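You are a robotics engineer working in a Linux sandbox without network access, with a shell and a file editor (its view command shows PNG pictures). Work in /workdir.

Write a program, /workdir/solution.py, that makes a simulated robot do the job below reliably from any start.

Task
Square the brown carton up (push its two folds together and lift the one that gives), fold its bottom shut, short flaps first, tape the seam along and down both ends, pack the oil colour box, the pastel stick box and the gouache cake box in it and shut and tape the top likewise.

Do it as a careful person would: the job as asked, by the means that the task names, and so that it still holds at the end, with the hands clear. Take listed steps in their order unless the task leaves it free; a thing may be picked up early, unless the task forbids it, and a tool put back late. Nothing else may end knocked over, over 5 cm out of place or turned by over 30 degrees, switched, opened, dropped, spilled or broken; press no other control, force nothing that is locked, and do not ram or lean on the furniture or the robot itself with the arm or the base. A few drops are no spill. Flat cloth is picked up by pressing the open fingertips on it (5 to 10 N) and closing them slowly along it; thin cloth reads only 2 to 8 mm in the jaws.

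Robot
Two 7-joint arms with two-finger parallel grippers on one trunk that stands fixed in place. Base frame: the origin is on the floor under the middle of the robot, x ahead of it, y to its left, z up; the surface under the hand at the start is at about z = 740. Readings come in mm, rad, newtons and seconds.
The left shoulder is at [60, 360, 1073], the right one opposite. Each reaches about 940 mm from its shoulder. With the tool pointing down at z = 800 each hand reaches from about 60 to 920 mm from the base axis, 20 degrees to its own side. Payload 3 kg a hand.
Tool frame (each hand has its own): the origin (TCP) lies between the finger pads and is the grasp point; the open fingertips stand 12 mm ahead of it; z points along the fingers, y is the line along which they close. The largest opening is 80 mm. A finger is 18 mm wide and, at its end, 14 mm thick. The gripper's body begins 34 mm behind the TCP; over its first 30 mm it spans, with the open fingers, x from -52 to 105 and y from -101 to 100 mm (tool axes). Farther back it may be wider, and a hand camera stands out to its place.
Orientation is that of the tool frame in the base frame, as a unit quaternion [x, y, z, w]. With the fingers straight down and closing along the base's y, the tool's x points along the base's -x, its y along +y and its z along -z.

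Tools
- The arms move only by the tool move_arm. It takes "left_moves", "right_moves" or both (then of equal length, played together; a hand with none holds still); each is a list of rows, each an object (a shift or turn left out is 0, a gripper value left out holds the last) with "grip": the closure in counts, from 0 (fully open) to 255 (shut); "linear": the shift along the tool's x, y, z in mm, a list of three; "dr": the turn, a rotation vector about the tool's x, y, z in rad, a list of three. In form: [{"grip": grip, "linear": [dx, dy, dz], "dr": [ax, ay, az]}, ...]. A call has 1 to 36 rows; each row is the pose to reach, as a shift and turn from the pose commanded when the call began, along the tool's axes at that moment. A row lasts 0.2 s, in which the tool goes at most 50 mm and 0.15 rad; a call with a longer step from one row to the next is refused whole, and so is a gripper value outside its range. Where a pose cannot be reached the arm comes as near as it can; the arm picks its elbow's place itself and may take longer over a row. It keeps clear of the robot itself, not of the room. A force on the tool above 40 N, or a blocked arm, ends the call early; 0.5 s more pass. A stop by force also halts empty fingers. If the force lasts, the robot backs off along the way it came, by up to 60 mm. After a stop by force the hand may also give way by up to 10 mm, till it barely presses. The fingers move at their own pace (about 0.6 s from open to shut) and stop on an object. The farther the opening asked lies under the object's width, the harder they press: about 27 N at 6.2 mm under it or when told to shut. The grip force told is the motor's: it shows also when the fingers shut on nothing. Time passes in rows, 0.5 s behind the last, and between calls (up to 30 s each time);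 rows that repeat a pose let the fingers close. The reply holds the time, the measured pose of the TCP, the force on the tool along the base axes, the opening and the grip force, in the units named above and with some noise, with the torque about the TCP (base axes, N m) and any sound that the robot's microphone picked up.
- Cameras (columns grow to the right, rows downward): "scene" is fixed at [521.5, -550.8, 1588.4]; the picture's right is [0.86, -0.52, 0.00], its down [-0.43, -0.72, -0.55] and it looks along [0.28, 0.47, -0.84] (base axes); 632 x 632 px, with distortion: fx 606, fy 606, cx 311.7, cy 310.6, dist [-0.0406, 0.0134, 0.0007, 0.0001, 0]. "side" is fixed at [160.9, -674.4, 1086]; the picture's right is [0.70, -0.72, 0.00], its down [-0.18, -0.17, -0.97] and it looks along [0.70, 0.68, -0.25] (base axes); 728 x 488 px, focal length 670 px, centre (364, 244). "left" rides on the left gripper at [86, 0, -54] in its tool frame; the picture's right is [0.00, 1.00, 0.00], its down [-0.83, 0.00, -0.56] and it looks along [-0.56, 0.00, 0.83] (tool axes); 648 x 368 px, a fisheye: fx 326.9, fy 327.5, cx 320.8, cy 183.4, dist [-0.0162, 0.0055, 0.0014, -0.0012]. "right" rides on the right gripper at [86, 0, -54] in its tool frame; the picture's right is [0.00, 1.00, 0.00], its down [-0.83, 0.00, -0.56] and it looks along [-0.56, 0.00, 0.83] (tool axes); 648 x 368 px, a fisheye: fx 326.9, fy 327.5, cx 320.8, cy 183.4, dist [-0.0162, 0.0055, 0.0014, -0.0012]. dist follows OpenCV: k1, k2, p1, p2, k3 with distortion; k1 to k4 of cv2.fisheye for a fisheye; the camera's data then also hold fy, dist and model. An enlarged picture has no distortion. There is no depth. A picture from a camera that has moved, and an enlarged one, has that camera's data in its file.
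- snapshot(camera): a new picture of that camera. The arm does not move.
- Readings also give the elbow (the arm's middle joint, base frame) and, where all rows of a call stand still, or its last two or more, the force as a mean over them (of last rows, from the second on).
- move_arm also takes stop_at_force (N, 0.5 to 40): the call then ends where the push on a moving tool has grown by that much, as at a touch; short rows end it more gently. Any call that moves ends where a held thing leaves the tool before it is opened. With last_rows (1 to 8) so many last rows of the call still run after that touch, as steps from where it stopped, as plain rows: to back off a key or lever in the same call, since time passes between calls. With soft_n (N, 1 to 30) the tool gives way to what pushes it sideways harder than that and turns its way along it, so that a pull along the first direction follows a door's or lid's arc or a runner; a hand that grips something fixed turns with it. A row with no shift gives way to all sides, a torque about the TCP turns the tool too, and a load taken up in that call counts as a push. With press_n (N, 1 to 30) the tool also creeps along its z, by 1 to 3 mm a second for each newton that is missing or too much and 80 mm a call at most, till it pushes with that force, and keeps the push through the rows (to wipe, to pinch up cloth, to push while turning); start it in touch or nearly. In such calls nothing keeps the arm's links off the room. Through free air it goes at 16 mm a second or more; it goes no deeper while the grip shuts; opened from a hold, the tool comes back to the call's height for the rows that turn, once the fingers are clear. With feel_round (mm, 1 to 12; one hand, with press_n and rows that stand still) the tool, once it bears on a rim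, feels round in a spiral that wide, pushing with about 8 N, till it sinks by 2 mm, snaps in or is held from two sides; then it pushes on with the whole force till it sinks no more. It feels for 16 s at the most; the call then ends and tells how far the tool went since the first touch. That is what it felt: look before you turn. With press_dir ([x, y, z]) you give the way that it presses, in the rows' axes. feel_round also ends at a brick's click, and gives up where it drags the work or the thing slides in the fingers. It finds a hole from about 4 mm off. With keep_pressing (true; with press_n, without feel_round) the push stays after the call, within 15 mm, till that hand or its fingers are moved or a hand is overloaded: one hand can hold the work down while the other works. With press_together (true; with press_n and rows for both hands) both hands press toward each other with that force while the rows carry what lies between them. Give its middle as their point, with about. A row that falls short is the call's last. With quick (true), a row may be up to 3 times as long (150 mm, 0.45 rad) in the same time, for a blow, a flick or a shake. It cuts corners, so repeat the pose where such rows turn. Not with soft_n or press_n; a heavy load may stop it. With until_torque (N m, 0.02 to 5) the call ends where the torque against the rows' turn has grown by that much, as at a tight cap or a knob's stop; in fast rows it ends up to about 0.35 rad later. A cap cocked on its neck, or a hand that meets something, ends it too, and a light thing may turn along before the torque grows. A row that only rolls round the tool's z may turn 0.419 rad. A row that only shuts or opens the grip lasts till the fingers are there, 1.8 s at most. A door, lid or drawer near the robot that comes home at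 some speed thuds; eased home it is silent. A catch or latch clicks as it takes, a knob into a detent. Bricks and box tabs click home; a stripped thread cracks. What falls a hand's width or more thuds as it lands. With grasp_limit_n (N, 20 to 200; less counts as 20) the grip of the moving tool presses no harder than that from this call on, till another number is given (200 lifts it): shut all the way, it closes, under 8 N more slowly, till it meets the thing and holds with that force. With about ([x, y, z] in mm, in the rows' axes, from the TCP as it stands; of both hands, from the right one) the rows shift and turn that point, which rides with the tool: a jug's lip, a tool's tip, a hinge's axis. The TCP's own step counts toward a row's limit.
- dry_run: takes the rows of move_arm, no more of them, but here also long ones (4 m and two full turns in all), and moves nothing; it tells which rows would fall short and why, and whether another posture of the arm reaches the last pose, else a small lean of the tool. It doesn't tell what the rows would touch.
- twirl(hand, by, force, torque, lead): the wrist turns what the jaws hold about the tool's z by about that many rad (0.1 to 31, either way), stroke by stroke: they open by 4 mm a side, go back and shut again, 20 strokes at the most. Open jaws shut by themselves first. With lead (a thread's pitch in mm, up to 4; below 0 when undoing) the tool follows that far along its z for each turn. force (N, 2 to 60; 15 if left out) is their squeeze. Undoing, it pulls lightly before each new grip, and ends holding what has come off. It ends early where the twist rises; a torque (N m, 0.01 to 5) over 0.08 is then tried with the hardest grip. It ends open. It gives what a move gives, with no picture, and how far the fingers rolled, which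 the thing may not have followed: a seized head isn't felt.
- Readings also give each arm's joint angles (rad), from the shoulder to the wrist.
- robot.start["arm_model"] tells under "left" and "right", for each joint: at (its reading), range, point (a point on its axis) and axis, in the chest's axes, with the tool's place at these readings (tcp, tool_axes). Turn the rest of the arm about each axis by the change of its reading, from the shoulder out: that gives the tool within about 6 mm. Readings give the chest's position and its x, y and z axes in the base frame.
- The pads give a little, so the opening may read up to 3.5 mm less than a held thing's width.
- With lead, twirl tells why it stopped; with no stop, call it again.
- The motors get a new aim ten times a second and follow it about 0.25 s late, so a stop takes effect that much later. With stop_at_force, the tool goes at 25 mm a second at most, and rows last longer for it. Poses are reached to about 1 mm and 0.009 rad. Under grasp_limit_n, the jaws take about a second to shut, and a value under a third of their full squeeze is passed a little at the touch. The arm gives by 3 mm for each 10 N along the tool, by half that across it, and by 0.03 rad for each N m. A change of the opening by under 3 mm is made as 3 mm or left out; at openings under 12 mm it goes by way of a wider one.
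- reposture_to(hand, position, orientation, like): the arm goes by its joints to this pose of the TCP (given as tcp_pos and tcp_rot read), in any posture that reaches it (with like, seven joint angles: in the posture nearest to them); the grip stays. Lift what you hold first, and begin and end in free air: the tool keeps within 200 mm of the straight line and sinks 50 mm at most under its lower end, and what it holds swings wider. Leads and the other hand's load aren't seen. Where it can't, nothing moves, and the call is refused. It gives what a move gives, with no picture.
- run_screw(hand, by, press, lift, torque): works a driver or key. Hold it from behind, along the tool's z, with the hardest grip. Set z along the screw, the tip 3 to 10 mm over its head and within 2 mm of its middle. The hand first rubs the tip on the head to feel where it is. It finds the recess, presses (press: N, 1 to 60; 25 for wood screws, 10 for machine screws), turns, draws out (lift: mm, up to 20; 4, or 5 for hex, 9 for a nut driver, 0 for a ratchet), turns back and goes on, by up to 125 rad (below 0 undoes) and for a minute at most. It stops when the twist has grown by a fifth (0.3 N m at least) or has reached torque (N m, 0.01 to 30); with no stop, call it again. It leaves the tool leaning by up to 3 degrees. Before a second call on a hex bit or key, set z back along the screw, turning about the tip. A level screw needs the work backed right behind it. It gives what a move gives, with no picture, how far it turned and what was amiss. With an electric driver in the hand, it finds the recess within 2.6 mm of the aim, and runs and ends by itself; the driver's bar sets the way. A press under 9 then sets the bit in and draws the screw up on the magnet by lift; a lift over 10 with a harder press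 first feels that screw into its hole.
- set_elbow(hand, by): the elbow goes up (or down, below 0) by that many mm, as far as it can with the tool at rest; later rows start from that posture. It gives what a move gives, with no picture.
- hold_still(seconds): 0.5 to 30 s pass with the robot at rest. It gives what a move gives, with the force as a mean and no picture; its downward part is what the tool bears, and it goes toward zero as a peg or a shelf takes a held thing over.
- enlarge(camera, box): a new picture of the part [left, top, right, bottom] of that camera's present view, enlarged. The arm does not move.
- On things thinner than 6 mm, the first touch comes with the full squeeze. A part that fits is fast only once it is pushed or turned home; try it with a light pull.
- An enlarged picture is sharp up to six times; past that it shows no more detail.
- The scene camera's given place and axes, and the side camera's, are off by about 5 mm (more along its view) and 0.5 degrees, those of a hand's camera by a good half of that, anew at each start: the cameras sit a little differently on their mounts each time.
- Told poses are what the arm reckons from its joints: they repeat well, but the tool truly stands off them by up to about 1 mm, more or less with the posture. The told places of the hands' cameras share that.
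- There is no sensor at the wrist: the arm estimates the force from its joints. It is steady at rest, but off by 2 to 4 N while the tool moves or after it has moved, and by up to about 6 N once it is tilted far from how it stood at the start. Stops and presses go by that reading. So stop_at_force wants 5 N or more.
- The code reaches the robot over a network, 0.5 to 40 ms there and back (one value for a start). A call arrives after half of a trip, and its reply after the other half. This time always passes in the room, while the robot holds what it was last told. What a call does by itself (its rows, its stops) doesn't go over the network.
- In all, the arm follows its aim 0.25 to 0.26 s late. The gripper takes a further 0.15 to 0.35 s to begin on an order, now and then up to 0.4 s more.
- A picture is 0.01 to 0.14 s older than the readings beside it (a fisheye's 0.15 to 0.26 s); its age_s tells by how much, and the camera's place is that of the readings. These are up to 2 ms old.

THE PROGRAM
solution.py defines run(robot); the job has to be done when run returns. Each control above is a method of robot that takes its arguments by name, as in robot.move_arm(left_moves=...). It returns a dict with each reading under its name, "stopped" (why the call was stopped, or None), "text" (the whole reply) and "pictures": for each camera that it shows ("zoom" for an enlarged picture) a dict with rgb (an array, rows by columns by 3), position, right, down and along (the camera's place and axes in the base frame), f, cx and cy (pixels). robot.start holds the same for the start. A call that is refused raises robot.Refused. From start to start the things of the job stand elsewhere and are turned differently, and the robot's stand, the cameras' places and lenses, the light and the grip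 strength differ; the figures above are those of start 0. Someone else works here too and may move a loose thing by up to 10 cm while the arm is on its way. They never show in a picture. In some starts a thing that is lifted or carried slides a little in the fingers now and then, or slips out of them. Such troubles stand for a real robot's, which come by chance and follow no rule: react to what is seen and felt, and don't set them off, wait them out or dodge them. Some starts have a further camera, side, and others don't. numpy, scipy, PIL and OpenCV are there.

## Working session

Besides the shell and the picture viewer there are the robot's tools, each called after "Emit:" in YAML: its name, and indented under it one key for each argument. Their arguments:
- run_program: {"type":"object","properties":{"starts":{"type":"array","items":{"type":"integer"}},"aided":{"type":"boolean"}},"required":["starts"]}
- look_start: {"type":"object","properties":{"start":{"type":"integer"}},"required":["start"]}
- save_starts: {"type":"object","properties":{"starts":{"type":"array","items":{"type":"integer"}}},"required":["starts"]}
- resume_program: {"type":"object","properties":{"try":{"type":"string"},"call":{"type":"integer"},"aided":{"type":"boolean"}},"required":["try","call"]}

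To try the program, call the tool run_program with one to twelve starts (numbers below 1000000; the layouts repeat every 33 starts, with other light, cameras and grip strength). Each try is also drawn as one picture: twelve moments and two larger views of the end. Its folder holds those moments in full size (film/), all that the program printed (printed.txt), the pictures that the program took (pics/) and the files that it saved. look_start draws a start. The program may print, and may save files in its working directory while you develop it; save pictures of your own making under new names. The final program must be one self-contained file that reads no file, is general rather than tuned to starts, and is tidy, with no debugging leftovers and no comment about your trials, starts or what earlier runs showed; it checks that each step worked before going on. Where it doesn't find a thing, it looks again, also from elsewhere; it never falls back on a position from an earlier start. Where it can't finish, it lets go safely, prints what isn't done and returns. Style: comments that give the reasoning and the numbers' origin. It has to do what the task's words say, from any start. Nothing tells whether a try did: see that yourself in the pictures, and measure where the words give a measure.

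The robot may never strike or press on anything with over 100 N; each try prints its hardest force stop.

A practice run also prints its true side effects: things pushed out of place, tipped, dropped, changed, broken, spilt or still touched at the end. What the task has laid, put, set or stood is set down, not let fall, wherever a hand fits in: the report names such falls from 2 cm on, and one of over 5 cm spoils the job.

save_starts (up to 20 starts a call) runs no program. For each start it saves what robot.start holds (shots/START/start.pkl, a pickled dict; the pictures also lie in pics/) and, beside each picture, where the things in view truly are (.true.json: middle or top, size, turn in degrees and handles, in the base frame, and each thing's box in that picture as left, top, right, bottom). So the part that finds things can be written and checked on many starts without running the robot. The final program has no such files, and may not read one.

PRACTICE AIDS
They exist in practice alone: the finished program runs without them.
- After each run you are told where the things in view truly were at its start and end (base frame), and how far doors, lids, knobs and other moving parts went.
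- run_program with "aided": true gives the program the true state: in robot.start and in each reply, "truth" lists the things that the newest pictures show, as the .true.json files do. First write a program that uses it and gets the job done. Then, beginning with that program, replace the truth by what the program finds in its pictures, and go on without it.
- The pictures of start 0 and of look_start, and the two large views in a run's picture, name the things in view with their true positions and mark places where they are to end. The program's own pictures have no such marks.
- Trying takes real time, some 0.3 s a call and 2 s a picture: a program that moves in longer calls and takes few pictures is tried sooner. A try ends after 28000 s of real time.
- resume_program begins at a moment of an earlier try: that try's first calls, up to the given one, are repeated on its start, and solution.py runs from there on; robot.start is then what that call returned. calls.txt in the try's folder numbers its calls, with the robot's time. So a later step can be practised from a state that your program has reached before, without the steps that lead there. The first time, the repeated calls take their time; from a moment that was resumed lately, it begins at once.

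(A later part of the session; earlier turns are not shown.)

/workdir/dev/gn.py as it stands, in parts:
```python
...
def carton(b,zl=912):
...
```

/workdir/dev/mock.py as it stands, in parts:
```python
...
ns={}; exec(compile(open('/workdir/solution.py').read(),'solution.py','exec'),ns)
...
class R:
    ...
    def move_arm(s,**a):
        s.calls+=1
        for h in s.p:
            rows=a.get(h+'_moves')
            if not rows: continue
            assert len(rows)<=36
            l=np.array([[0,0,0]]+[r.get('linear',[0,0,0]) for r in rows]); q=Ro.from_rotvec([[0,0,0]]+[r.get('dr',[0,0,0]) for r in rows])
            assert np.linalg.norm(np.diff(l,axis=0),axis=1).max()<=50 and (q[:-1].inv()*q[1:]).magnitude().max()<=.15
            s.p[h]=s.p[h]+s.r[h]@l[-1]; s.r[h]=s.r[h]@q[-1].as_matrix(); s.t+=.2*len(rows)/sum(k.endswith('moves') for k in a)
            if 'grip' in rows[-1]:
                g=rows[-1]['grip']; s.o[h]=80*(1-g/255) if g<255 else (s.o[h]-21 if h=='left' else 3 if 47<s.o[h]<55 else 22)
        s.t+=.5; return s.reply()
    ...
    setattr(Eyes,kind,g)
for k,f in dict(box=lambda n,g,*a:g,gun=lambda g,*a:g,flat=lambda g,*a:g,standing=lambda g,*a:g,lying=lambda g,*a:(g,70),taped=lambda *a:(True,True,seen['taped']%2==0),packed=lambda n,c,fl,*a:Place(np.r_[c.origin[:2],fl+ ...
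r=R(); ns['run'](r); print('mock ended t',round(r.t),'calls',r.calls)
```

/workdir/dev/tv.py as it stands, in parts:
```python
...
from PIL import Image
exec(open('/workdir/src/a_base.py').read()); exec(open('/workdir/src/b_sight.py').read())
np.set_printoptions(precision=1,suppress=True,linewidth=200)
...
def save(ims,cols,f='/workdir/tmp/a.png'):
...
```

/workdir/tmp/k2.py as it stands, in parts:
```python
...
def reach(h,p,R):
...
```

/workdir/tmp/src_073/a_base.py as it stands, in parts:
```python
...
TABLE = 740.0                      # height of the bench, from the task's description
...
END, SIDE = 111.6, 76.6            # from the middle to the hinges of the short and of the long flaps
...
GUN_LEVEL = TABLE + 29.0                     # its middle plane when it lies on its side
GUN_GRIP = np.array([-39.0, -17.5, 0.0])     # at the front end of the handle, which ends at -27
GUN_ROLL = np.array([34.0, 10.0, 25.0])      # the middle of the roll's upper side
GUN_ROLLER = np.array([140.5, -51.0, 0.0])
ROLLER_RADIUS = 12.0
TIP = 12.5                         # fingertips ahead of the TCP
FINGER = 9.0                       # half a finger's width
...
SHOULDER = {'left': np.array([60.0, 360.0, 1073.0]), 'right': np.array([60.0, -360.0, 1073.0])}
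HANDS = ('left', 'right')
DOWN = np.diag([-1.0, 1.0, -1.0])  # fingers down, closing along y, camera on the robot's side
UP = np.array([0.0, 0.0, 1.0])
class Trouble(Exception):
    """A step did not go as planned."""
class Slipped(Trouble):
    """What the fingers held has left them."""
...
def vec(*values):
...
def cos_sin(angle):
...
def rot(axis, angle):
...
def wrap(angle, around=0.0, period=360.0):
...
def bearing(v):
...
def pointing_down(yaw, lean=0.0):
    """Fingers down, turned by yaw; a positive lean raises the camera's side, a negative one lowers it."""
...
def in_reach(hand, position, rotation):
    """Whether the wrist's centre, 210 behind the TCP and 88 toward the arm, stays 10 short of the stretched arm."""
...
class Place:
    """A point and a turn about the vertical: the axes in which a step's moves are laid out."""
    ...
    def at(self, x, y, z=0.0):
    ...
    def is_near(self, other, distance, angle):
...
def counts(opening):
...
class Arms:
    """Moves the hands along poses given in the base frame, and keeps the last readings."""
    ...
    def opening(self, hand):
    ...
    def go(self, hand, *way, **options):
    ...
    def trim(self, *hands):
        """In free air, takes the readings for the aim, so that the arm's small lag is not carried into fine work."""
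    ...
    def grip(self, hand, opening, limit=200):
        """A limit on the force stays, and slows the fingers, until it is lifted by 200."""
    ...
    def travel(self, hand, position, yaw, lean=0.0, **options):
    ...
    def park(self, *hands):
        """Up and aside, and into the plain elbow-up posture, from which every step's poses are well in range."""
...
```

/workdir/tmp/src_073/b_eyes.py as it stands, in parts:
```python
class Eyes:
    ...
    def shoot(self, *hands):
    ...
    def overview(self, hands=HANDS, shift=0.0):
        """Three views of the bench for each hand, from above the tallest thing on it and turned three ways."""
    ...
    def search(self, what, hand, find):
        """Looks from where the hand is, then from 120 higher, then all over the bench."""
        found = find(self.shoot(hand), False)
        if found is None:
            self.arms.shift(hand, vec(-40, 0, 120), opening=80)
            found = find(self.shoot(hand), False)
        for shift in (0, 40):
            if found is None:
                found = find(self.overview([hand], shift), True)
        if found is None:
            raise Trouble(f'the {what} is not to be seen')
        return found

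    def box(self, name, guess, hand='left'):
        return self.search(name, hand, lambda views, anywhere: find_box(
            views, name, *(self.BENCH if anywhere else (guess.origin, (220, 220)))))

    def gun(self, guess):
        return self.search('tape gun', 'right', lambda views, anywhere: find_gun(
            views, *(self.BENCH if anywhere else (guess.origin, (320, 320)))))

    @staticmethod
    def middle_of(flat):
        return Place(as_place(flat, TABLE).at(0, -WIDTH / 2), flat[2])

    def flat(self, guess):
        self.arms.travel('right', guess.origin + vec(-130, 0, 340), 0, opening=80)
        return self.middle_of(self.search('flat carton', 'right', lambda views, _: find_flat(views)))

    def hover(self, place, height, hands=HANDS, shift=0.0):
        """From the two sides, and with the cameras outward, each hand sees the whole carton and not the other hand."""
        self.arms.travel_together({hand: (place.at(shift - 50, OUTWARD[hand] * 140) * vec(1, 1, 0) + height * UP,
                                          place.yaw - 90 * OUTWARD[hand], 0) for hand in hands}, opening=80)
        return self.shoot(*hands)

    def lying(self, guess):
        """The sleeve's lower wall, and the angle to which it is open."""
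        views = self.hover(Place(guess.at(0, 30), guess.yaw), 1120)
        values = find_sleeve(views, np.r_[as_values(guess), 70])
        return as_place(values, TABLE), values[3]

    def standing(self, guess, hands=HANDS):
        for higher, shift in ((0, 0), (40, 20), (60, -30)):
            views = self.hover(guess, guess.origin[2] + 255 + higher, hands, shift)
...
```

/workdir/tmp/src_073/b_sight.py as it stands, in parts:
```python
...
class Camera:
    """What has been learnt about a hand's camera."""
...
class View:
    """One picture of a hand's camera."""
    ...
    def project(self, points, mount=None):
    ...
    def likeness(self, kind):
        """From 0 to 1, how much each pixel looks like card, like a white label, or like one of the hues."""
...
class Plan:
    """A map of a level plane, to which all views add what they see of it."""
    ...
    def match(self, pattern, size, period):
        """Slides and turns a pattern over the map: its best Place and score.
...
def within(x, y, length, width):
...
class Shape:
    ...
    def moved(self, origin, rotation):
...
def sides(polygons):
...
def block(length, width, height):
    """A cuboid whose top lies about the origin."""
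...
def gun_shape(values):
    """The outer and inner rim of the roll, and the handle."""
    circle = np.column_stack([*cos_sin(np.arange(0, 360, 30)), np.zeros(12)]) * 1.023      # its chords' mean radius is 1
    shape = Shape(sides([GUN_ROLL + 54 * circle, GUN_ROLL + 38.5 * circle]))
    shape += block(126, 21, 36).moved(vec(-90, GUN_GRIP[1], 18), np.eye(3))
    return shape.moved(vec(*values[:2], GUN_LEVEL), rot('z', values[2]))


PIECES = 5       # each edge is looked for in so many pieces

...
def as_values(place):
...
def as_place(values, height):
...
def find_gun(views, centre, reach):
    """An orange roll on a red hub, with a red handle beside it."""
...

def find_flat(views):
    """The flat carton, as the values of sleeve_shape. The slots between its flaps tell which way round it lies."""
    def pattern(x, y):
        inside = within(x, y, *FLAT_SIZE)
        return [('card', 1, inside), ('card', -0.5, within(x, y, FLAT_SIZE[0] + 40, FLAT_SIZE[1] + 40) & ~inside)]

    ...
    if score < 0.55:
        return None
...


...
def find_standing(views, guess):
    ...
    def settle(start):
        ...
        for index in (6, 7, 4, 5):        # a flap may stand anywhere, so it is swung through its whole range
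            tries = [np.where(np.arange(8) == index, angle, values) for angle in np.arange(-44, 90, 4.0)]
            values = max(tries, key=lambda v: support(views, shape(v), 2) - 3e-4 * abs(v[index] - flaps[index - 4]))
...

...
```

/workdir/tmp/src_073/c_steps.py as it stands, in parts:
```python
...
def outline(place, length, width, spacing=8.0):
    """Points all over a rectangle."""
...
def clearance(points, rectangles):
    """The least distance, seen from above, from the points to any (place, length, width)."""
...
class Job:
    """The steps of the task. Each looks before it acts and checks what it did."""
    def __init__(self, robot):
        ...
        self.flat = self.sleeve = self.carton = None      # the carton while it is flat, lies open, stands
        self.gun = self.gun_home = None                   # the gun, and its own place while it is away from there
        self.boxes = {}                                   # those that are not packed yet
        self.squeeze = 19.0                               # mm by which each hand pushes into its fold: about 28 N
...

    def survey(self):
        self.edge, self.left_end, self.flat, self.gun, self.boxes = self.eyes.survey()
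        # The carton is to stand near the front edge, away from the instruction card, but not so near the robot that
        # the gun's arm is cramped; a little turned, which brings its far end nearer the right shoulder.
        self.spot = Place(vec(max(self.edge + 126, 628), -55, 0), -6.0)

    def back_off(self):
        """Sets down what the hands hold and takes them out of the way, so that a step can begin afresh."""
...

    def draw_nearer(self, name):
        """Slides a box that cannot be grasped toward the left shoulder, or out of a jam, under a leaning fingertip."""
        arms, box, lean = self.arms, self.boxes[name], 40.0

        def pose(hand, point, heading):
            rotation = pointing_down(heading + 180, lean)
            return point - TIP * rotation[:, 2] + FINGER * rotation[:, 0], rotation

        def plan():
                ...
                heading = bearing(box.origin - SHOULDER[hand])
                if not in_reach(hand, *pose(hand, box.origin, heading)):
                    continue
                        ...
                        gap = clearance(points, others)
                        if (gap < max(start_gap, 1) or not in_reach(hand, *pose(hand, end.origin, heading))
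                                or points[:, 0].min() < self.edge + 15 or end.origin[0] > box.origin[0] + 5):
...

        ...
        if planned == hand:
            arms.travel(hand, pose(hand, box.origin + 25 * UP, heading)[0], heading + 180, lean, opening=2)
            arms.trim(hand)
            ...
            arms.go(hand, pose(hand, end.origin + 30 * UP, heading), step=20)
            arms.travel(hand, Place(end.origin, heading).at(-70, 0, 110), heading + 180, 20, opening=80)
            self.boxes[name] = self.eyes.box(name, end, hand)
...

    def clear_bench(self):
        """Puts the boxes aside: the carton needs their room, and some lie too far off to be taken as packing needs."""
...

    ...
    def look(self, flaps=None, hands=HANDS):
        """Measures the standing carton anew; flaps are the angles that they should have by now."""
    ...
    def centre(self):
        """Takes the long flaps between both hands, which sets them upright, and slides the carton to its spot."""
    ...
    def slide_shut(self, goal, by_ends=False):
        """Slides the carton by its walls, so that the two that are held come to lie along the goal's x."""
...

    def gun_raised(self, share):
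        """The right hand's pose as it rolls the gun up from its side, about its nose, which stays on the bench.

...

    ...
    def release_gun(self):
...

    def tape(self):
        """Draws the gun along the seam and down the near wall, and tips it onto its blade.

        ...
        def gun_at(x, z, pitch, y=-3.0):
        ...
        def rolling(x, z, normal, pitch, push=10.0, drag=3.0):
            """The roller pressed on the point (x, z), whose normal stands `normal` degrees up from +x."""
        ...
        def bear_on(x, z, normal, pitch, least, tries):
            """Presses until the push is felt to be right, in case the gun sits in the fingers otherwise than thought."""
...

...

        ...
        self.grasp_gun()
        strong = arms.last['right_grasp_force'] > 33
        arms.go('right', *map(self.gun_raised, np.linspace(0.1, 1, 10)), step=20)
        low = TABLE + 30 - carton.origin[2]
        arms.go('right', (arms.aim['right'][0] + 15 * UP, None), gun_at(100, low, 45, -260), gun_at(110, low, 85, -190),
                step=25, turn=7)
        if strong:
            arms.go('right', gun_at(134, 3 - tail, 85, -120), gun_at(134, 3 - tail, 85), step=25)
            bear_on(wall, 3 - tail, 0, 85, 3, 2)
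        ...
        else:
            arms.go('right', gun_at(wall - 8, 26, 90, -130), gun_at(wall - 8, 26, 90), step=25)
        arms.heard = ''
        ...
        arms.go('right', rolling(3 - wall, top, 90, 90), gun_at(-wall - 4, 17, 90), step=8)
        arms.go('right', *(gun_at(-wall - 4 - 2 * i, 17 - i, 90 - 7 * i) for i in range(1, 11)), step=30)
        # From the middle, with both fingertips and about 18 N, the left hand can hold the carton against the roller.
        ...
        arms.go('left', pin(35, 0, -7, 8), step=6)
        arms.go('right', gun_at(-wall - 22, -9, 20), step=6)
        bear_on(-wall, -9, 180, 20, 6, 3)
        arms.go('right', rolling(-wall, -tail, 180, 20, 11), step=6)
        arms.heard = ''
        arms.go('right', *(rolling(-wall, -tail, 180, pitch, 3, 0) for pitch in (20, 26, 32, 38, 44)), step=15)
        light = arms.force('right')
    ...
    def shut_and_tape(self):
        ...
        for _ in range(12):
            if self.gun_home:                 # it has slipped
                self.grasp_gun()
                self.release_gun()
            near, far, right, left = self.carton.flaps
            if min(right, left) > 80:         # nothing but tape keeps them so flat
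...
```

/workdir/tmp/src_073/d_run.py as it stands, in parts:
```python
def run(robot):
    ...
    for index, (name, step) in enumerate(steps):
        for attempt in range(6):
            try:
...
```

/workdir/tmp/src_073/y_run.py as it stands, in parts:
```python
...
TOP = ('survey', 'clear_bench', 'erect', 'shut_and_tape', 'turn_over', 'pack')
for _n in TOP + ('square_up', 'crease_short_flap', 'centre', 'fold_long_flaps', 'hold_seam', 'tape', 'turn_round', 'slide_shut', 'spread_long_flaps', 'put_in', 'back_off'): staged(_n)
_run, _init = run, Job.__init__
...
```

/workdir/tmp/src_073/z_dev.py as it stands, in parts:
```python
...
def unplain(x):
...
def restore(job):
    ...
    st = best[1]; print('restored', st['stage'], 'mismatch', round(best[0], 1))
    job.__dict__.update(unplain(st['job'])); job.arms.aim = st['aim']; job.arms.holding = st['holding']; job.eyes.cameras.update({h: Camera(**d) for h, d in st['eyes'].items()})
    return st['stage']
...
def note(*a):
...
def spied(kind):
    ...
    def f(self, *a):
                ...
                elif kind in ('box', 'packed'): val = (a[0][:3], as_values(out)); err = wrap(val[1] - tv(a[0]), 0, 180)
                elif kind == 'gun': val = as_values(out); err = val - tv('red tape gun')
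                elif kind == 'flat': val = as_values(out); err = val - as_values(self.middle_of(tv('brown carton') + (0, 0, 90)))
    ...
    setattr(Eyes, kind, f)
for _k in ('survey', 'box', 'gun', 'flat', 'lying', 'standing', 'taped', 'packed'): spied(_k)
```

View /workdir/tmp/a.png

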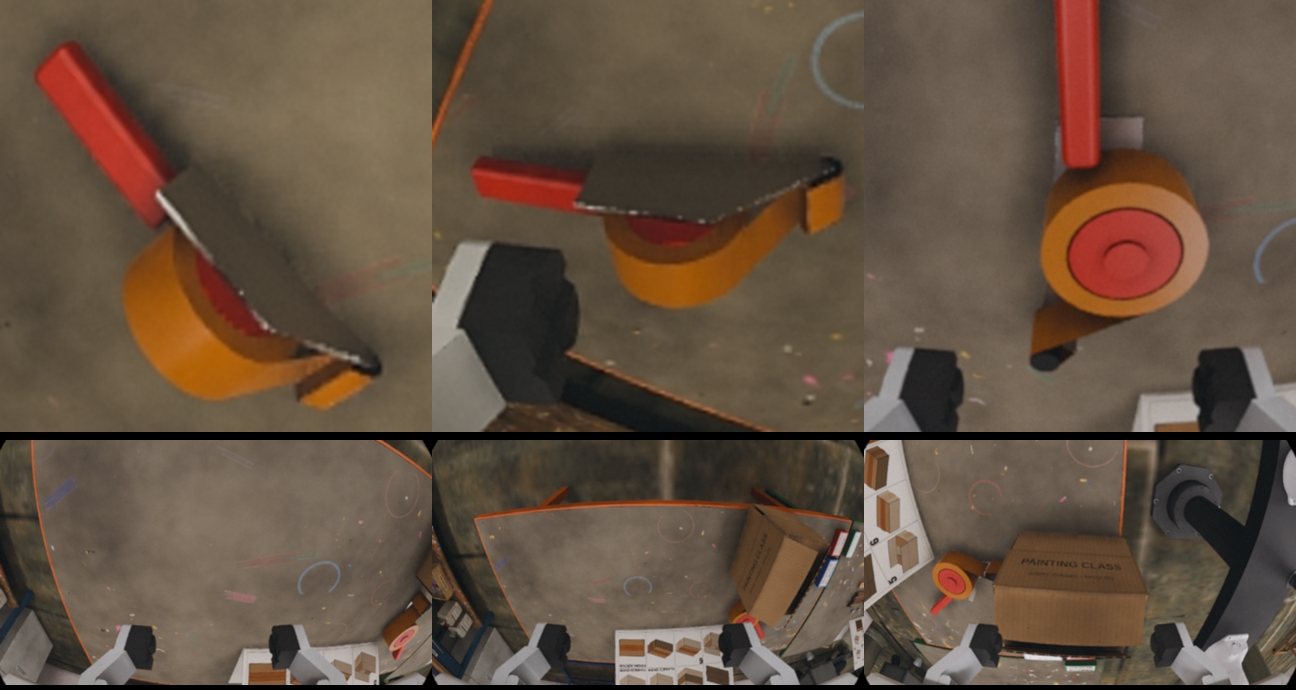

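```bash
cd /workdir; cat dev/tv.py; cat > dev/fg.py <<'E'
exec(open('/workdir/src/a_base.py').read()); exec(open('/workdir/src/b_sight.py').read())
import pickle,glob,sys,time
from PIL import Image
np.set_printoptions(precision=1,suppress=True,linewidth=200)
def load(spec):
    p=spec.split(':'); o=pickle.load(open(glob.glob(f'/workdir/runs/{p[0]}*/obs/{int(p[1]):03d}_*')[0],'rb'))
    cams={h:Camera(**d) for h,d in o['cams'].items()}
    views=[View(q,q['opening'],cams[q['hand']]) for q in o['pics']]
    return [views[int(i)] for i in p[2].split(',')] if len(p)>2 else views, o
def overlay(view,origin,turn,k=3,size=216):
    c=view.project(origin); im=cv2.resize(view.picture['rgb'],None,fx=k,fy=k,interpolation=cv2.INTER_CUBIC)
    for name,pts in GUN_PARTS.items():
        h=cv2.convexHull(np.int32((view.project(origin+pts@turn.T)+.5)*k)); cv2.polylines(im,[h],True,(0,255,255) if name=='plate' else (0,255,0),1)
    r=int(210*327/np.linalg.norm(origin-view.position)*k); x,y=((c+.5)*k).astype(int)
    return Image.fromarray(im).crop((x-r,y-r,x+r,y+r)).resize((size,size),Image.LANCZOS)
def sheet(ims,cols):
    s=ims[0].width; W=Image.new('RGB',(cols*s,s*((len(ims)+cols-1)//cols)))
    for i,m in enumerate(ims): W.paste(m,(i%cols*s,i//cols*s))
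    W.save('/workdir/tmp/a.png')
E
python3 - <<'E'
s=open('/workdir/src/b_sight.py').read()
s=s.replace('''PIECES = 5 ''','''def disc(centre, radius, *levels):
    ring = np.column_stack([*cos_sin(np.arange(0, 360, 30)), np.zeros(12)]) * 1.023      # its chords' mean radius is 1
    return np.vstack([centre * vec(1, 1, 0) + radius * ring + z * UP for z in levels])


GUN_PARTS = {'handle': block(126, 22, 36).moved(vec(-90, GUN_GRIP[1], 18), np.eye(3)).edges.reshape(-1, 3),
             'roller': disc(GUN_ROLLER, ROLLER_RADIUS, -25, 25), 'roll': disc(GUN_ROLL, 54, -25, 25),
             'upper hub': disc(GUN_ROLL, 38, 25), 'lower hub': disc(GUN_ROLL, 38, -25),
             'plate': vec((-45, -32, -29), (-45, 19, -29), (45, 19, -29), (150, -45, -29), (140, -62, -29))}
# How it can come to rest: on its plate, plate up, on roller and handle, and upside down on the roll and either end.
GUN_RESTS = [np.eye(3), rot('x', 180), rot('y', -6.7) @ rot('x', 90), rot('y', -21.7) @ rot('x', -90),
             rot('y', 49.8) @ rot('x', -90)]


def gun_on_bench(roll, turn):
    """The origin of the gun when it touches the bench, turned so and with the middle of its roll over that point."""
    origin = vec(*roll[:2], 0) - turn @ (GUN_ROLL * vec(1, 1, 0))
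    return vec(*origin[:2], TABLE - (np.vstack(list(GUN_PARTS.values())) @ turn[2]).min())


PIECES = 5 ''')
s=s.replace('''def find_flat(views):''','''def spot_gun(views, centre, reach):
    """Roughly where the roll of a fallen gun is and which way the gun points, from the view that shows it best."""
    def pattern(x, y):
        return [('orange', 0.4, np.hypot(x, y) < 60), ('red', 0.8, within(x + 130, y, 100, 30)),
                ('red', -0.4, within(x + 130, y, 100, 110))]

    roll, score = max((Plan([view], vec(*centre[:2], GUN_LEVEL + 10), reach).match(pattern, 190, 360) for view in views),
                      key=lambda found: found[1])
    return roll if score > 0.35 else None


def find_fallen_gun(views, guess):
    """Paints the gun into the pictures in each way that it can rest, and keeps what covers most red and orange.

    The result is the Place of its roll, the way it rests, and the share of the painting that the pictures bear out.
    """
    maps = [(np.dstack([np.full_like(view.clear, 0.5), view.likeness('red'), view.likeness('orange')]) - 0.5)
            * view.clear[..., None] for view in views]

    def cover(values, rest):
        turn = rot('z', values[2]) @ rest
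        origin = gun_on_bench(values, turn)
        total = area = 0.0
        for view, colours in zip(views, maps):
            layers = [('handle', 1), ('roller', 2), ('roll', 2)]
            layers += [('upper hub', 1)] if (view.position - origin) @ turn[:, 2] > 0 else [('lower hub', 1), ('plate', 0)]
            canvas = np.zeros(view.clear.shape, np.uint8)
            for part, colour in layers:
                pixels = view.project(origin + GUN_PARTS[part] @ turn.T)
                cv2.fillConvexPoly(canvas, cv2.convexHull(np.int32(pixels * 16)), colour, shift=4)
            rows, columns = np.nonzero(canvas)
            total += colours[rows, columns, canvas[rows, columns]].sum()
            area += view.clear[rows, columns].sum()
        return total, area

    results = []
    for rest in GUN_RESTS:
        start = as_values(guess)
        best = minimize(lambda values: -cover(values, rest)[0], start, method='Nelder-Mead', options={
            'initial_simplex': np.vstack([start, start + np.diag([25, 25, 12])]), 'xatol': 0.7, 'fatol': 20.0, 'maxfev': 150})
        results.append((best.fun, best.x, rest))
    _, values, rest = min(results, key=lambda result: result[0])
    total, area = cover(values, rest)
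    DBG.append([int(-r[0]) for r in results])
    return as_place(values, TABLE), rest, 0.5 + total / (area + 500)

DBG = []
def find_flat(views):''')
open('/workdir/src/b_sight.py','w').write(s)
E
cat > tmp/t1.py <<'E'
exec(open('/workdir/dev/fg.py').read())
ims=[]
for spec in ('066_start119:20:3,5,6','069_start113:31:4,7','069_start113:29','073_start100:7'):
    views,o=load(spec); t=time.time(); g=spot_gun(views,vec(720,-50),(300,720)); t1=time.time()
    p,rest,sc=find_fallen_gun(views,g); print(spec,as_values(g),as_values(p),round(sc,2),DBG[-1],round(t1-t,1),round(time.time()-t1,1))
    turn=p.turn@rest
    ims+=[overlay(v,gun_on_bench(p.origin,turn),turn,size=324) for v in views]
sheet(ims,4)
E
python3 tmp/t1.py
```

```text
# offline test harness for the vision
import pickle,glob,sys,time,json
from PIL import Image
exec(open('/workdir/src/a_base.py').read()); exec(open('/workdir/src/b_sight.py').read())
np.set_printoptions(precision=1,suppress=True,linewidth=200)
def obs(run,kind='*'): return [(f.split('/')[-1][:-4],pickle.load(open(f,'rb'))) for f in sorted(glob.glob(f'/workdir/runs/{run}/obs/*_{kind}.pkl'))]
def views_of(o,cams): return [View(p,p.get('opening',80),cams[p['hand']]) for p in o['pics']]
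def unplain(x):
    if isinstance(x, tuple) and len(x) == 3 and isinstance(x[0], str) and x[0] == '@': return globals()[x[1]](**x[2])
    return x
def overlay(view,shape,scale=1.5,text=''):
    im=cv2.resize(view.picture['rgb'],None,fx=scale,fy=scale,interpolation=cv2.INTER_CUBIC)
    P=shape.points(20).reshape(-1,3); P=P[~shape.hides(P,view.position)]
    for u,v in (view.project(P)+.5)*scale-.5:
        if 0<=u<im.shape[1]-1 and 0<=v<im.shape[0]-1: im[int(round(v)),int(round(u))]=(0,255,255)
    cv2.putText(im,text,(3,14),0,.5,(255,255,0)); return im
def save(ims,cols,f='/workdir/tmp/a.png'):
    ims=list(ims)
    while len(ims)%cols: ims.append(0*ims[0])
    Image.fromarray(np.vstack([np.hstack(ims[i:i+cols]) for i in range(0,len(ims),cols)])).save(f)
def true_standing(T,guess):
    P=lambda n: vec(*T['brown carton'+n]['centre'])
    if 'brown carton' not in T or 'brown carton back wall' not in T: return None
    f,k=P(''),P(' back wall'); c=(f+k)/2; es=(f-k)*np.sign((f-k)[1])
    yaw=wrap(T['brown carton']['yaw'],0,180); end='bottom' if c[2]>830 else 'top'
    out=Standing(vec(c[0],c[1],RIM_INVERTED if end=='bottom' else RIM_UPRIGHT),yaw,wrap(bearing(es)-90-yaw),np.full(4,np.nan))
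    for w in ('right','left','back','front'):
        t=T.get(f'brown carton {w} {end} flap')
        if t: p=out.local(vec(*t['pivot'])); out.flaps[int(p[0]>0) if w in ('right','left') else 2+int(p[1]>0)]=t['now']
    return out
def sv(c): return np.r_[c.origin[:2],c.yaw,c.skew,c.flaps]
066_start119:20:3,5,6 [ 681. -623.   20.] [ 663.  -608.3   33.7] 0.79 [-1440, 41, 3815, 1034, -1038] 3.7 1.2
069_start113:31:4,7 [ 894. -107. -130.] [ 930.1  -69.1 -143.6] 0.7 [2151, 1224, -620, -40, -971] 2.5 0.8
069_start113:29 [ 804. -614.   15.] [ 789.2 -597.8   10.6] 0.76 [4760, 1896, 647, -152, -2449] 1.2 0.6
073_start100:7 [ 723. -590.    0.] [ 689.6 -551.7    7. ] 0.73 [4324, -408, -298, -1535, 0] 1.2 0.6
```

View /workdir/tmp/a.png

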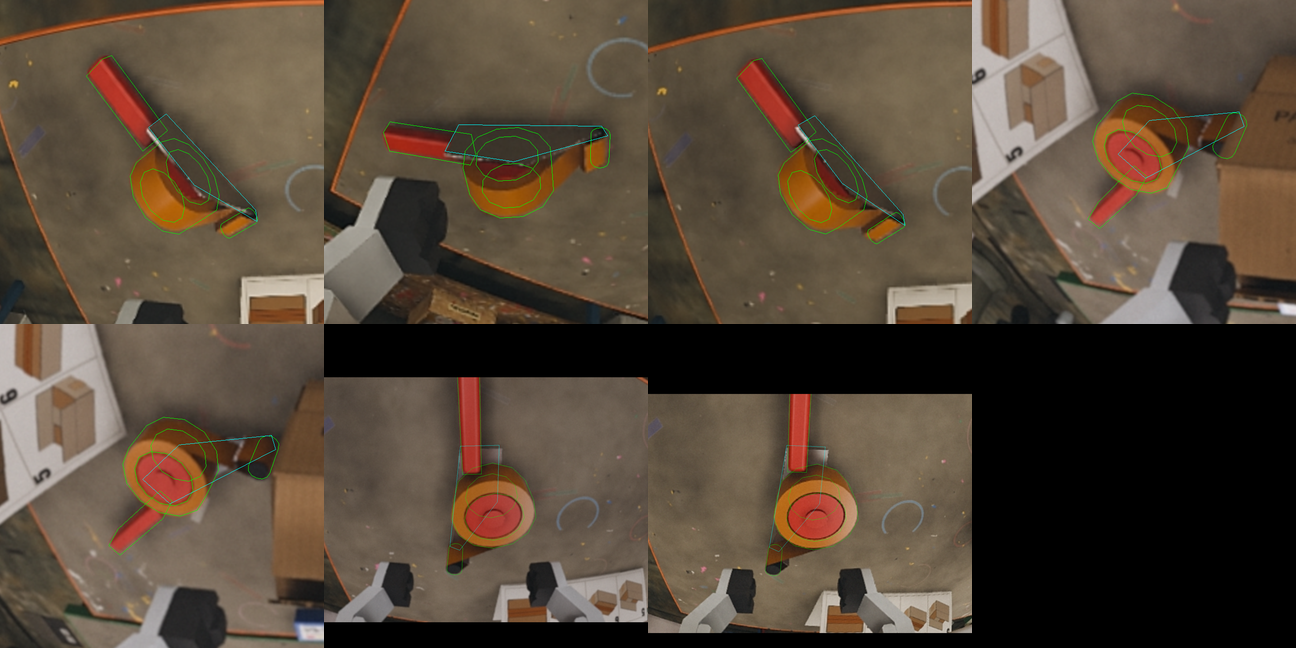

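```bash
cd /workdir; cat > tmp/t2.py <<'E'
exec(open('/workdir/dev/fg.py').read())
views,o=load('072_start100:5'); ims=[]
for v in views:
    im=v.picture['rgb'].copy()
    for z,col in ((1073,(0,255,0)),(900,(0,255,255))):
        for x in (100,150,200):
            for p in v.project(np.array([[x,y,z] for y in range(-100,101,10)],float)): cv2.circle(im,tuple(np.int32(p)),1,col,-1)
    ims.append(im)
Image.fromarray(np.hstack(ims)).save('/workdir/tmp/a.png')
E
python3 tmp/t2.py
```

```text
(no output)
```

View /workdir/tmp/a.png

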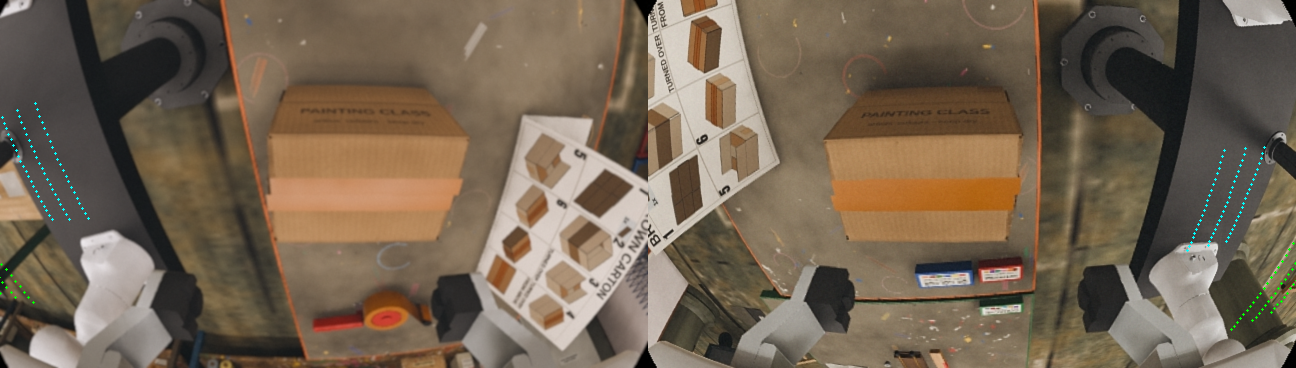

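```bash
cd /workdir; python3 - <<'E'
import re
def sub(s,a,b,n=1):
    assert s.count(a)>=1,a
    return s.replace(a,b) if n==0 else s.replace(a,b,n)
s=open('src/a_base.py').read()
s=sub(s,"GUN_ROLL = ","GUN_BUTT = np.array([-138.0, -17.5, 0.0])    # at its rear end, where the hand clears the roll however it lies\nGUN_ROLL = ")
open('src/a_base.py','w').write(s)

s=open('src/b_sight.py').read()
s=sub(s,'''    circle = np.column_stack([*cos_sin(np.arange(0, 360, 30)), np.zeros(12)]) * 1.023      # its chords' mean radius is 1
    shape = Shape(sides([GUN_ROLL + 54 * circle, GUN_ROLL + 38.5 * circle]))
''','''    shape = Shape(sides([disc(GUN_ROLL, radius, GUN_ROLL[2]) for radius in (54, 38.5)]))
''')
s=sub(s,"    DBG.append([int(-r[0]) for r in results])\n","")
s=sub(s,"\nDBG = []\n","\n\n")
open('src/b_sight.py','w').write(s)

s=open('src/b_eyes.py').read()
s=sub(s,'''        for shift in (0, 40):
            if found is None:
                found = find(self.overview([hand], shift), True)
''','''        for hands, shift in (([hand], 0), (HANDS, 40)):
            if found is None:
                found = find(self.overview(hands, shift), True)
''')
a=s.index("    def gun(self"); b=s.index("    @staticmethod\n    def middle_of")
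s=s[:a]+'''    def gun(self, guess):
        """The gun where it lies on its plate under the right hand; None if it does not."""
        return find_gun(self.shoot('right'), guess.origin, (320, 320))

    def fallen_gun(self, guess):
        """The Place of the gun's roll, and which of GUN_RESTS it is in, from two views above where it seems to be."""
        for hands, shift in (((), 0), (['right'], 0), (HANDS, 40)):
            if hands:
                guess = spot_gun(self.overview(hands, shift), *self.BENCH) or guess
            views, way = [], (guess.origin - SHOULDER['right']) * vec(1, 1, 0)
            ray = Place(SHOULDER['right'], bearing(way))
            for side in (-1, 1):
                self.arms.travel('right', ray.at(np.clip(np.linalg.norm(way) - 130, 400, 740), 80 * side, 20),
                                 ray.yaw - 25 * side, opening=80)
                views += self.shoot('right')
            near = spot_gun(views, guess.origin, (330, 330))
            if near:
                roll, rest, score = find_fallen_gun(views, near)
                if score > 0.55:
                    return roll, rest
        raise Trouble('the tape gun is not to be seen')

'''+s[b:]
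open('src/b_eyes.py','w').write(s)

s=open('src/c_steps.py').read()
s=sub(s,'''        self.gun = self.gun_home = None                   # the gun, and its own place while it is away from there
''','''        self.gun = self.gun_astray = None                 # the gun's own place, and where to look if it is not there
''')
s=sub(s,'''        # The carton is to stand near the front edge, away from the instruction card, but not so near the robot that
        # the gun's arm is cramped; a little turned, which brings its far end nearer the right shoulder.
        self.spot = Place(vec(max(self.edge + 126, 628), -55, 0), -6.0)
''','''        # The carton is to stand near the front edge, away from the instruction card, and about 670 from the right
        # shoulder: that arm has to reach its far end, and to have room for the gun before its near one.
        x = max(self.edge + 126, 628)
        self.spot = Place(vec(x, np.interp(x, (628, 676), (-20, -55)), 0), -6.0)
''')
# shared fingertip drag
a=s.index("    def draw_nearer"); b=s.index("    def clear_bench")
body=s[a:b]
body=sub(body,'''        arms, box, lean = self.arms, self.boxes[name], 40.0

        def pose(hand, point, heading):
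            rotation = pointing_down(heading + 180, lean)
            return point - TIP * rotation[:, 2] + FINGER * rotation[:, 0], rotation
''','''        arms, box = self.arms, self.boxes[name]
''')
body=sub(body,"pose(hand, box.origin, heading)):","self.fingertip(box.origin, heading)):")
body=sub(body,"*pose(hand, end.origin, heading))","*self.fingertip(end.origin, heading))")
i=body.index("            arms.travel(hand, pose(hand, box.origin + 25"); j=body.index("            arms.travel(hand, Place(end.origin, heading).at(-70")
body=body[:i]+"            self.drag(hand, box.origin, end.origin, heading)\n"+body[j:]
helper='''    @staticmethod
    def fingertip(point, heading):
        """The shut fingers' tip on a point, leaning back by 40 degrees, which reaches 90 farther than upright ones."""
        rotation = pointing_down(heading + 180, 40)
        return point - TIP * rotation[:, 2] + FINGER * rotation[:, 0], rotation

    def drag(self, hand, begin, end, heading, press=3.5):
        """Slides a thing by a point on its top. 3.5 mm give about 8 N; the fingers' friction is twice the bench's."""
        arms = self.arms
        arms.travel(hand, self.fingertip(begin + 25 * UP, heading)[0], heading + 180, 40, opening=2)
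        arms.trim(hand)
        for point, above, step in ((begin, 6, 8), (begin, -press, 2.5), (end, -press, 15), (end, 30, 20)):
            arms.go(hand, self.fingertip(point + above * UP, heading), step=step)

'''
s=s[:a]+helper+body+s[b:]

a=s.index("    def gun_raised"); b=s.index("    def tape(self)")
s=s[:a]+'''    def tumble_gun(self, roll, rest):
        """Draws the gun by its handle to the free middle of the bench and turns it there; then draws it on to its
        place if it lies on its plate, or else rolls it a quarter turn toward that, far enough for it to tip over."""
        arms, azimuth = self.arms, bearing(roll.origin - SHOULDER['right'])
        yaw = wrap(roll.yaw, azimuth + 45)
        reverse = 180 * (abs(yaw - azimuth - 45) > 140)       # where the last joint ends, the hand goes the other way round
        yaw = wrap(yaw + reverse, azimuth + 45)
        middle, goal = vec(self.edge + 215, -430, 0), yaw + 90 if reverse else self.gun.yaw
        tip = 85 if rest[2, 2] < -0.9 else 50 * rest[1, 2]

        def hand(point, heading, share=0.0, above=5.0):
            tilt = rot('z', heading) @ rot('y', 15 * share) @ rot('x', tip * share)     # 15 keep the hand off the bench
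            turn = tilt @ rot('z', reverse) @ rest
            return gun_on_bench(point, turn) + turn @ GUN_BUTT + above * UP, tilt @ DOWN

        grasp = hand(roll.origin, yaw, above=2)[0]
        arms.travel('right', grasp * vec(1, 1, 0) + 1020 * UP, yaw, opening=66)
        arms.go('right', (grasp + 70 * UP, None), step=25)
        arms.trim('right')
        if not arms.go('right', (grasp, pointing_down(yaw)), step=10, until_force=12):
            arms.grip('right', 0)
            if arms.opening('right') > 15:
                way = [hand(roll.origin, yaw)] + [hand(middle, heading) for heading in np.linspace(yaw, goal, 16)]
                if not reverse:
                    way += [hand(middle, goal, share) for share in np.linspace(0.1, 1, 10)] if tip else [
                        hand(self.gun.at(*GUN_ROLL), goal, above=2)]
                arms.holding['right'] = 'handle'
                with suppress(Slipped):
                    arms.go('right', *way, step=25, turn=6)
                arms.holding['right'] = None
        arms.grip('right', 70)
        arms.shift('right', -90 * arms.aim['right'][1][:, 2], step=15)
        self.gun_astray = Place(arms.aim['right'][0] + vec(150, 0, 0), 0.0)

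    def fetch_gun(self):
        """Brings the gun back to its place and onto its plate, however it has fallen."""
        for _ in range(10):
            self.arms.park(*HANDS)
            roll, rest = self.eyes.fallen_gun(self.gun_astray)
            self.gun_astray, turn, carton = roll, roll.turn @ rest, self.carton
            gun = Place(gun_on_bench(roll.origin, turn), roll.yaw)
            if rest[2, 2] > 0.9 and gun.is_near(self.gun, 25, 12):
                self.gun_astray = None
                return
            handle, way = gun.origin + turn @ GUN_BUTT, (vec(self.edge + 215, -430, 0) - roll.origin) * vec(1, 1, 0)
            swept = np.vstack([outline(Place(place + k * way, roll.yaw), *size) for k in np.linspace(0, 1, 8)
                               for place, size in ((gun.origin, (307, 125)), (handle, (224, 204)))])
            blocked = clearance(swept, [(carton, 2 * END, 2 * SIDE)]) < 15
            if blocked and carton.origin[1] < 80:
                self.slide_shut(Place(vec(carton.origin[0], 100, 0), self.spot.yaw))       # as far as the boxes allow
            elif blocked or not in_reach('right', handle, pointing_down(0)):
                heading = bearing(roll.origin - SHOULDER['right'])
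                top = Place(roll.origin, heading).at(-25, 0, 56) if abs(rest[2, 2]) > 0.9 else (
                    gun.origin + turn @ (GUN_ROLL * vec(1, 1, 0)) + 54 * UP)
                self.arms.travel('right', Place(top, heading).at(-150, 0, 180), heading + 180, 20)
                self.drag('right', top, top + way * min(250 / np.linalg.norm(way), 1), heading, 5)
                self.gun_astray = Place(self.arms.aim['right'][0], 0.0)
            else:
                self.tumble_gun(roll, rest)
        raise Trouble('the tape gun could not be brought back')

    def gun_raised(self, share):
        """The right hand's pose as it rolls the gun up from its side, about its nose, which stays on the bench.

        Lifted flat, the gun would twist in the fingers under its own weight. The handle rises by 26 degrees, to keep
        the hand's body off the bench, and swings toward the carton, to keep the wrist within reach.
        """
        foot = GUN_ROLLER + (TABLE - GUN_LEVEL) * UP
        turn = rot('z', self.gun.yaw - 40 * share) @ rot('y', 26 * share) @ rot('x', 72 * share)
        return self.gun.at(*foot) + 9 * np.hypot(*turn[2, :2]) * UP + turn @ (GUN_GRIP - foot), turn @ DOWN

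    def grasp_gun(self):
        arms = self.arms
        self.gun_astray = self.gun
        arms.travel('right', self.gun.at(*GUN_GRIP) + 190 * UP, self.gun.yaw, opening=44)
        gun = self.eyes.gun(self.gun)
        if not gun or not gun.is_near(self.gun, 35, 15):
            raise Trouble('the tape gun is not in its place')
        grasp = gun.at(*GUN_GRIP)
        arms.travel('right', grasp + 45 * UP, gun.yaw)
        arms.trim('right')
        if not arms.go('right', (grasp, pointing_down(gun.yaw)), step=10, until_force=20):
            arms.grip('right', 0)       # the roller is 183 from the fingers: they need all their force
        if not 18 < arms.opening('right') < 26:
            arms.grip('right', 44)
            raise Trouble('the handle was missed')
        arms.holding['right'] = 'gun'

    def return_gun(self):
        """Carries the gun low round the carton, sets its nose down and rolls it onto its side, as it lay."""
        arms, upright = self.arms, self.gun_raised(1)
        position, rotation = arms.aim['right']
        arms.go('right', (vec(position[0], min(position[1], self.carton.origin[1] - 190), position[2]), None),
                (upright[0] + 50 * UP, upright[1]), step=35, turn=7)
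        arms.go('right', *map(self.gun_raised, np.linspace(1, 0.05, 10)), step=20)
        arms.go('right', self.gun_raised(0), step=3, until_force=8)
        arms.holding['right'] = self.gun_astray = None
        arms.grip('right', 44)
        arms.shift('right', 150 * UP)

'''+s[b:]
s=sub(s,"strong = arms.last['right_grasp_force'] > 33","from_far_wall = arms.last['right_grasp_force'] > 33 and not was_shut")
s=sub(s,'''        arms.go('right', (arms.aim['right'][0] + 15 * UP, None), gun_at(100, low, 45, -260), gun_at(110, low, 85, -190),
                step=25, turn=7)
        if strong:
''','''        arms.go('right', (arms.aim['right'][0] + 15 * UP, None), gun_at(100, low, 35, -230), step=25, turn=7)
        if from_far_wall:
''')
s=sub(s,"arms.go('right', gun_at(wall - 8, 26, 90, -130), gun_at(wall - 8, 26, 90), step=25)","arms.go('right', gun_at(wall - 8, 26, 45, -135), gun_at(wall - 8, 26, 90), step=25)")
s=sub(s,"17 - i, 90 - 7 * i) for i in range(1, 11)","17 - i, 90 - 7.8 * i) for i in range(1, 11)")
s=sub(s,"gun_at(-wall - 22, -9, 20)","gun_at(-wall - 22, -9, 12)")
s=sub(s,"bear_on(-wall, -9, 180, 20, 6, 3)","bear_on(-wall, -9, 180, 12, 6, 3)")
s=sub(s,"rolling(-wall, -tail, 180, 20, 11)","rolling(-wall, -tail, 180, 12, 11)")
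s=sub(s,"for pitch in (20, 26, 32, 38, 44))","for pitch in np.linspace(12, 44, 7))")
s=sub(s,'''            if self.gun_home:                 # it has slipped
                self.grasp_gun()
                self.release_gun()
''','''            if self.gun_astray:
                self.fetch_gun()
''')
open('src/c_steps.py','w').write(s)

s=open('src/z_dev.py').read()
s=sub(s,"elif kind == 'gun':","elif kind == 'fallen_gun': val = (as_values(out[0]), 'ABCDE'[[np.allclose(r, out[1]) for r in GUN_RESTS].index(True)]); err = np.r_[gun_on_bench(out[0].origin, out[0].turn @ out[1])[:2], out[0].yaw] - tv('red tape gun')\n                elif kind == 'gun':")
s=sub(s,"'gun', 'flat'","'gun', 'fallen_gun', 'flat'")
s=sub(s,"job.__dict__.update(unplain(st['job']));","job.__dict__.update(unplain(st['job'])); job.__dict__.pop('gun_home', None); x = max(job.edge + 126, 628); job.spot = Place(vec(x, np.interp(x, (628, 676), (-20, -55)), 0), -6.0);")
open('src/z_dev.py','w').write(s)
s=open('src/y_run.py').read()
s=sub(s,"'slide_shut', ","'slide_shut', 'tumble_gun', 'fetch_gun', ")
open('src/y_run.py','w').write(s)
E
grep -n "gun_home\|release_gun" src/*.py; sed -n '/def back_off/,/park(hand)/p' src/c_steps.py
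```

```text
src/z_dev.py:48:    job.__dict__.update(unplain(st['job'])); job.__dict__.pop('gun_home', None); x = max(job.edge + 126, 628); job.spot = Place(vec(x, np.interp(x, (628, 676), (-20, -55)), 0), -6.0); job.arms.aim = st['aim']; job.arms.holding = st['holding']; job.eyes.cameras.update({h: Camera(**d) for h, d in st['eyes'].items()})
    def back_off(self):
        """Sets down what the hands hold and takes them out of the way, so that a step can begin afresh."""
        arms = self.arms
        for hand in HANDS:
            with suppress(Trouble):
                if arms.holding[hand] == 'gun':
                    arms.shift(hand, max(self.carton.origin[2] + 260 - arms.aim[hand][0][2], 0) * UP, step=25)
                    self.return_gun()
                elif arms.holding[hand]:
                    arms.shift(hand, (TABLE + 14 - arms.aim[hand][0][2]) * UP, step=5, until_force=7)
                    arms.holding[hand] = None
                    arms.grip(hand, min(arms.opening(hand) + 25, 80))
            with suppress(Trouble):
                arms.shift(hand, -60 * arms.aim[hand][1][:, 2], step=20)
            with suppress(Trouble):
                arms.park(hand)
```

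```bash
cd /workdir; python3 - <<'E'
def sub(s,a,b):
    assert s.count(a)==1,a
    return s.replace(a,b)
s=open('src/b_eyes.py').read()
a=s.index("        for hands, shift in (((), 0)"); b=s.index("        raise Trouble('the tape gun is not to be seen')")
s=s[:a]+'''        for shift in (0, 40, -40, 0, 40):
            views, way = [], (guess.origin - SHOULDER['right']) * vec(1, 1, 0)
            ray = Place(SHOULDER['right'], bearing(way))
            for side in (-1, 1):
                self.arms.travel('right', ray.at(np.clip(np.linalg.norm(way) - 130, 400, 740), 80 * side, 20),
                                 ray.yaw - 25 * side, opening=80)
                views += self.shoot('right')
            roll, rest, score = find_fallen_gun(views, spot_gun(views, guess.origin, (330, 330)))
            if score > 0.55 and roll.is_near(guess, 110, 360):
                return roll, rest
            guess = roll if score > 0.55 else spot_gun(self.overview(shift=shift), *self.BENCH)
'''+s[b:]
open('src/b_eyes.py','w').write(s)
s=open('src/b_sight.py').read()
s=sub(s,'''    roll, score = max((Plan([view], vec(*centre[:2], GUN_LEVEL + 10), reach).match(pattern, 190, 360) for view in views),
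                      key=lambda found: found[1])
    return roll if score > 0.35 else None
''','''    return max((Plan([view], vec(*centre[:2], GUN_LEVEL + 10), reach).match(pattern, 190, 360) for view in views),
               key=lambda found: found[1])[0]
''')
open('src/b_sight.py','w').write(s)
s=open('src/c_steps.py').read()
s=sub(s,"+ 1020 * UP, yaw, opening=66","+ 990 * UP, yaw, opening=66")
open('src/c_steps.py','w').write(s)
s=open('src/d_run.py').read()
s=sub(s,"range(6)","range(8)")
open('src/d_run.py','w').write(s)
E
cat > dev/x2.py <<'E'

# own drops: the fingers open on the way from the gun's place to the carton
DROP = dict(left=None)
_c1 = Arms._call
def _c2(self, method, **a):
    rows = a.get('right_moves')
    if DROP['left'] is not None and self.holding['right'] == 'gun' and rows:
        k = DROP['left']; DROP['left'] -= len(rows)
        if k < len(rows):
            DROP['left'] = None
            rows = [dict(r) for r in rows[:k + 3]]
            for r in rows[k:]: r['grip'] = counts(45)
            _c1(self, method, **{**a, 'right_moves': rows}); self.trim('right'); self.holding['right'] = None
            self.rest(1.5); note('DROPPED at', self.pose('right')[0], 'pitch', np.degrees(np.arcsin(self.pose('right')[1][2, 0])))
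            raise Slipped('own drop')
    _c1(self, method, **a)
Arms._call = _c2
_tape = Job.tape
def tape(self):
    seed = int(abs(self.gun.origin[0] * 7 + self.gun.origin[1] * 13) * 100) % 1000
    rng = np.random.default_rng(seed)
    for k in rng.permutation(DROPS):
        DROP['left'] = int(k + rng.integers(-2, 3)); note('drop planned at row', DROP['left'])
        try: _tape(self); print('no drop'); break
        except Slipped as e: note('slipped', e)
        for attempt in range(3):
            try:
                self.back_off(); self.look(); self.fetch_gun(); break
            except Trouble as e: print('recovery:', e); note(''.join(traceback.format_exc().splitlines(True)[-7:]))
        else: raise Stop
        print('recovered at', round(self.arms.last['t']))
        if not self.carton.is_near(self.spot, 15, 5): self.slide_shut(self.spot)
    raise Stop
Job.tape = tape
DROPS = [14, 24, 30, 35, 40]
E
python3 - <<'E'
s=open('/workdir/dev/mock.py').read()
s=s.replace("for k,f in dict(","""def fallen(g,*a):
    n=seen['fallen_gun']%6; RS=ns['GUN_RESTS']; V=ns['vec']
    return [(Place(HOME[0].at(*ns['GUN_ROLL']),HOME[0].yaw),RS[0]),(Place(V(930,-69,740),-143),RS[0]),(Place(V(930,-69,740),-143),RS[2]),(Place(V(700,-400,740),-150),RS[1]),(Place(V(700,-400,740),20),RS[1]),(Place(V(700,-400,740),20),RS[4])][n]
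HOME=[]
for k,f in dict(fallen_gun=fallen,""").replace("gun=lambda g,*a:g,","gun=lambda g,*a:(HOME.append(g),g)[1],")
s=s.replace("3 if 47<s.o[h]<55 else 22","3 if 47<s.o[h]<55 else 22")
open('/workdir/dev/mock.py','w').write(s)
E
dev/m; python3 dev/mock.py 063_start18;  dev/m "" dev/x2.py; python3 dev/mock.py 063_start18; grep -E "DROPPED|planned" tmp/mock/log.txt;  G=40 python3 dev/mock.py 063_start18; grep -E "DROPPED|planned" tmp/mock/log.txt
```

```text
The carton is packed, shut and taped.
mock ended t 834 calls 452
(mock) fallen_gun the tape gun is not to be seen
recovered at 481
recovered at 626
recovered at 763
recovered at 907
recovered at 1049
mock ended t 1049 calls 549
  # drop planned at row 29
  # DROPPED at [ 576.3 -245.8  900.4] pitch 34.99999999999999
  # drop planned at row 40
  # DROPPED at [ 653.5 -125.2 1095.8] pitch 56.250000000000014
  # drop planned at row 12
  # DROPPED at [ 654.4 -488.5  848.9] pitch 19.440738529052044
  # drop planned at row 37
  # DROPPED at [ 611.6 -164.6 1067.7] pitch 43.88888888888891
  # drop planned at row 26
  # DROPPED at [ 601.4 -310.1  894.6] pitch 33.2539833458131
(mock) fallen_gun the tape gun is not to be seen
recovered at 481
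recovered at 626
recovered at 763
recovered at 907
recovered at 1049
mock ended t 1049 calls 549
  # drop planned at row 29
  # DROPPED at [ 576.3 -245.8  900.4] pitch 34.99999999999999
  # drop planned at row 40
  # DROPPED at [ 653.5 -125.2 1095.8] pitch 56.250000000000014
  # drop planned at row 12
  # DROPPED at [ 654.4 -488.5  848.9] pitch 19.440738529052044
  # drop planned at row 37
  # DROPPED at [ 611.6 -164.6 1067.7] pitch 43.88888888888891
  # drop planned at row 26
  # DROPPED at [ 601.4 -310.1  894.6] pitch 33.2539833458131
```

```bash
cd /workdir; sed -i 's/^DROPS = .*/DROPS = [15, 25, 31, 38, 44]/' dev/x2.py; dev/m "" dev/x2.py
```

```text
(no output)
```

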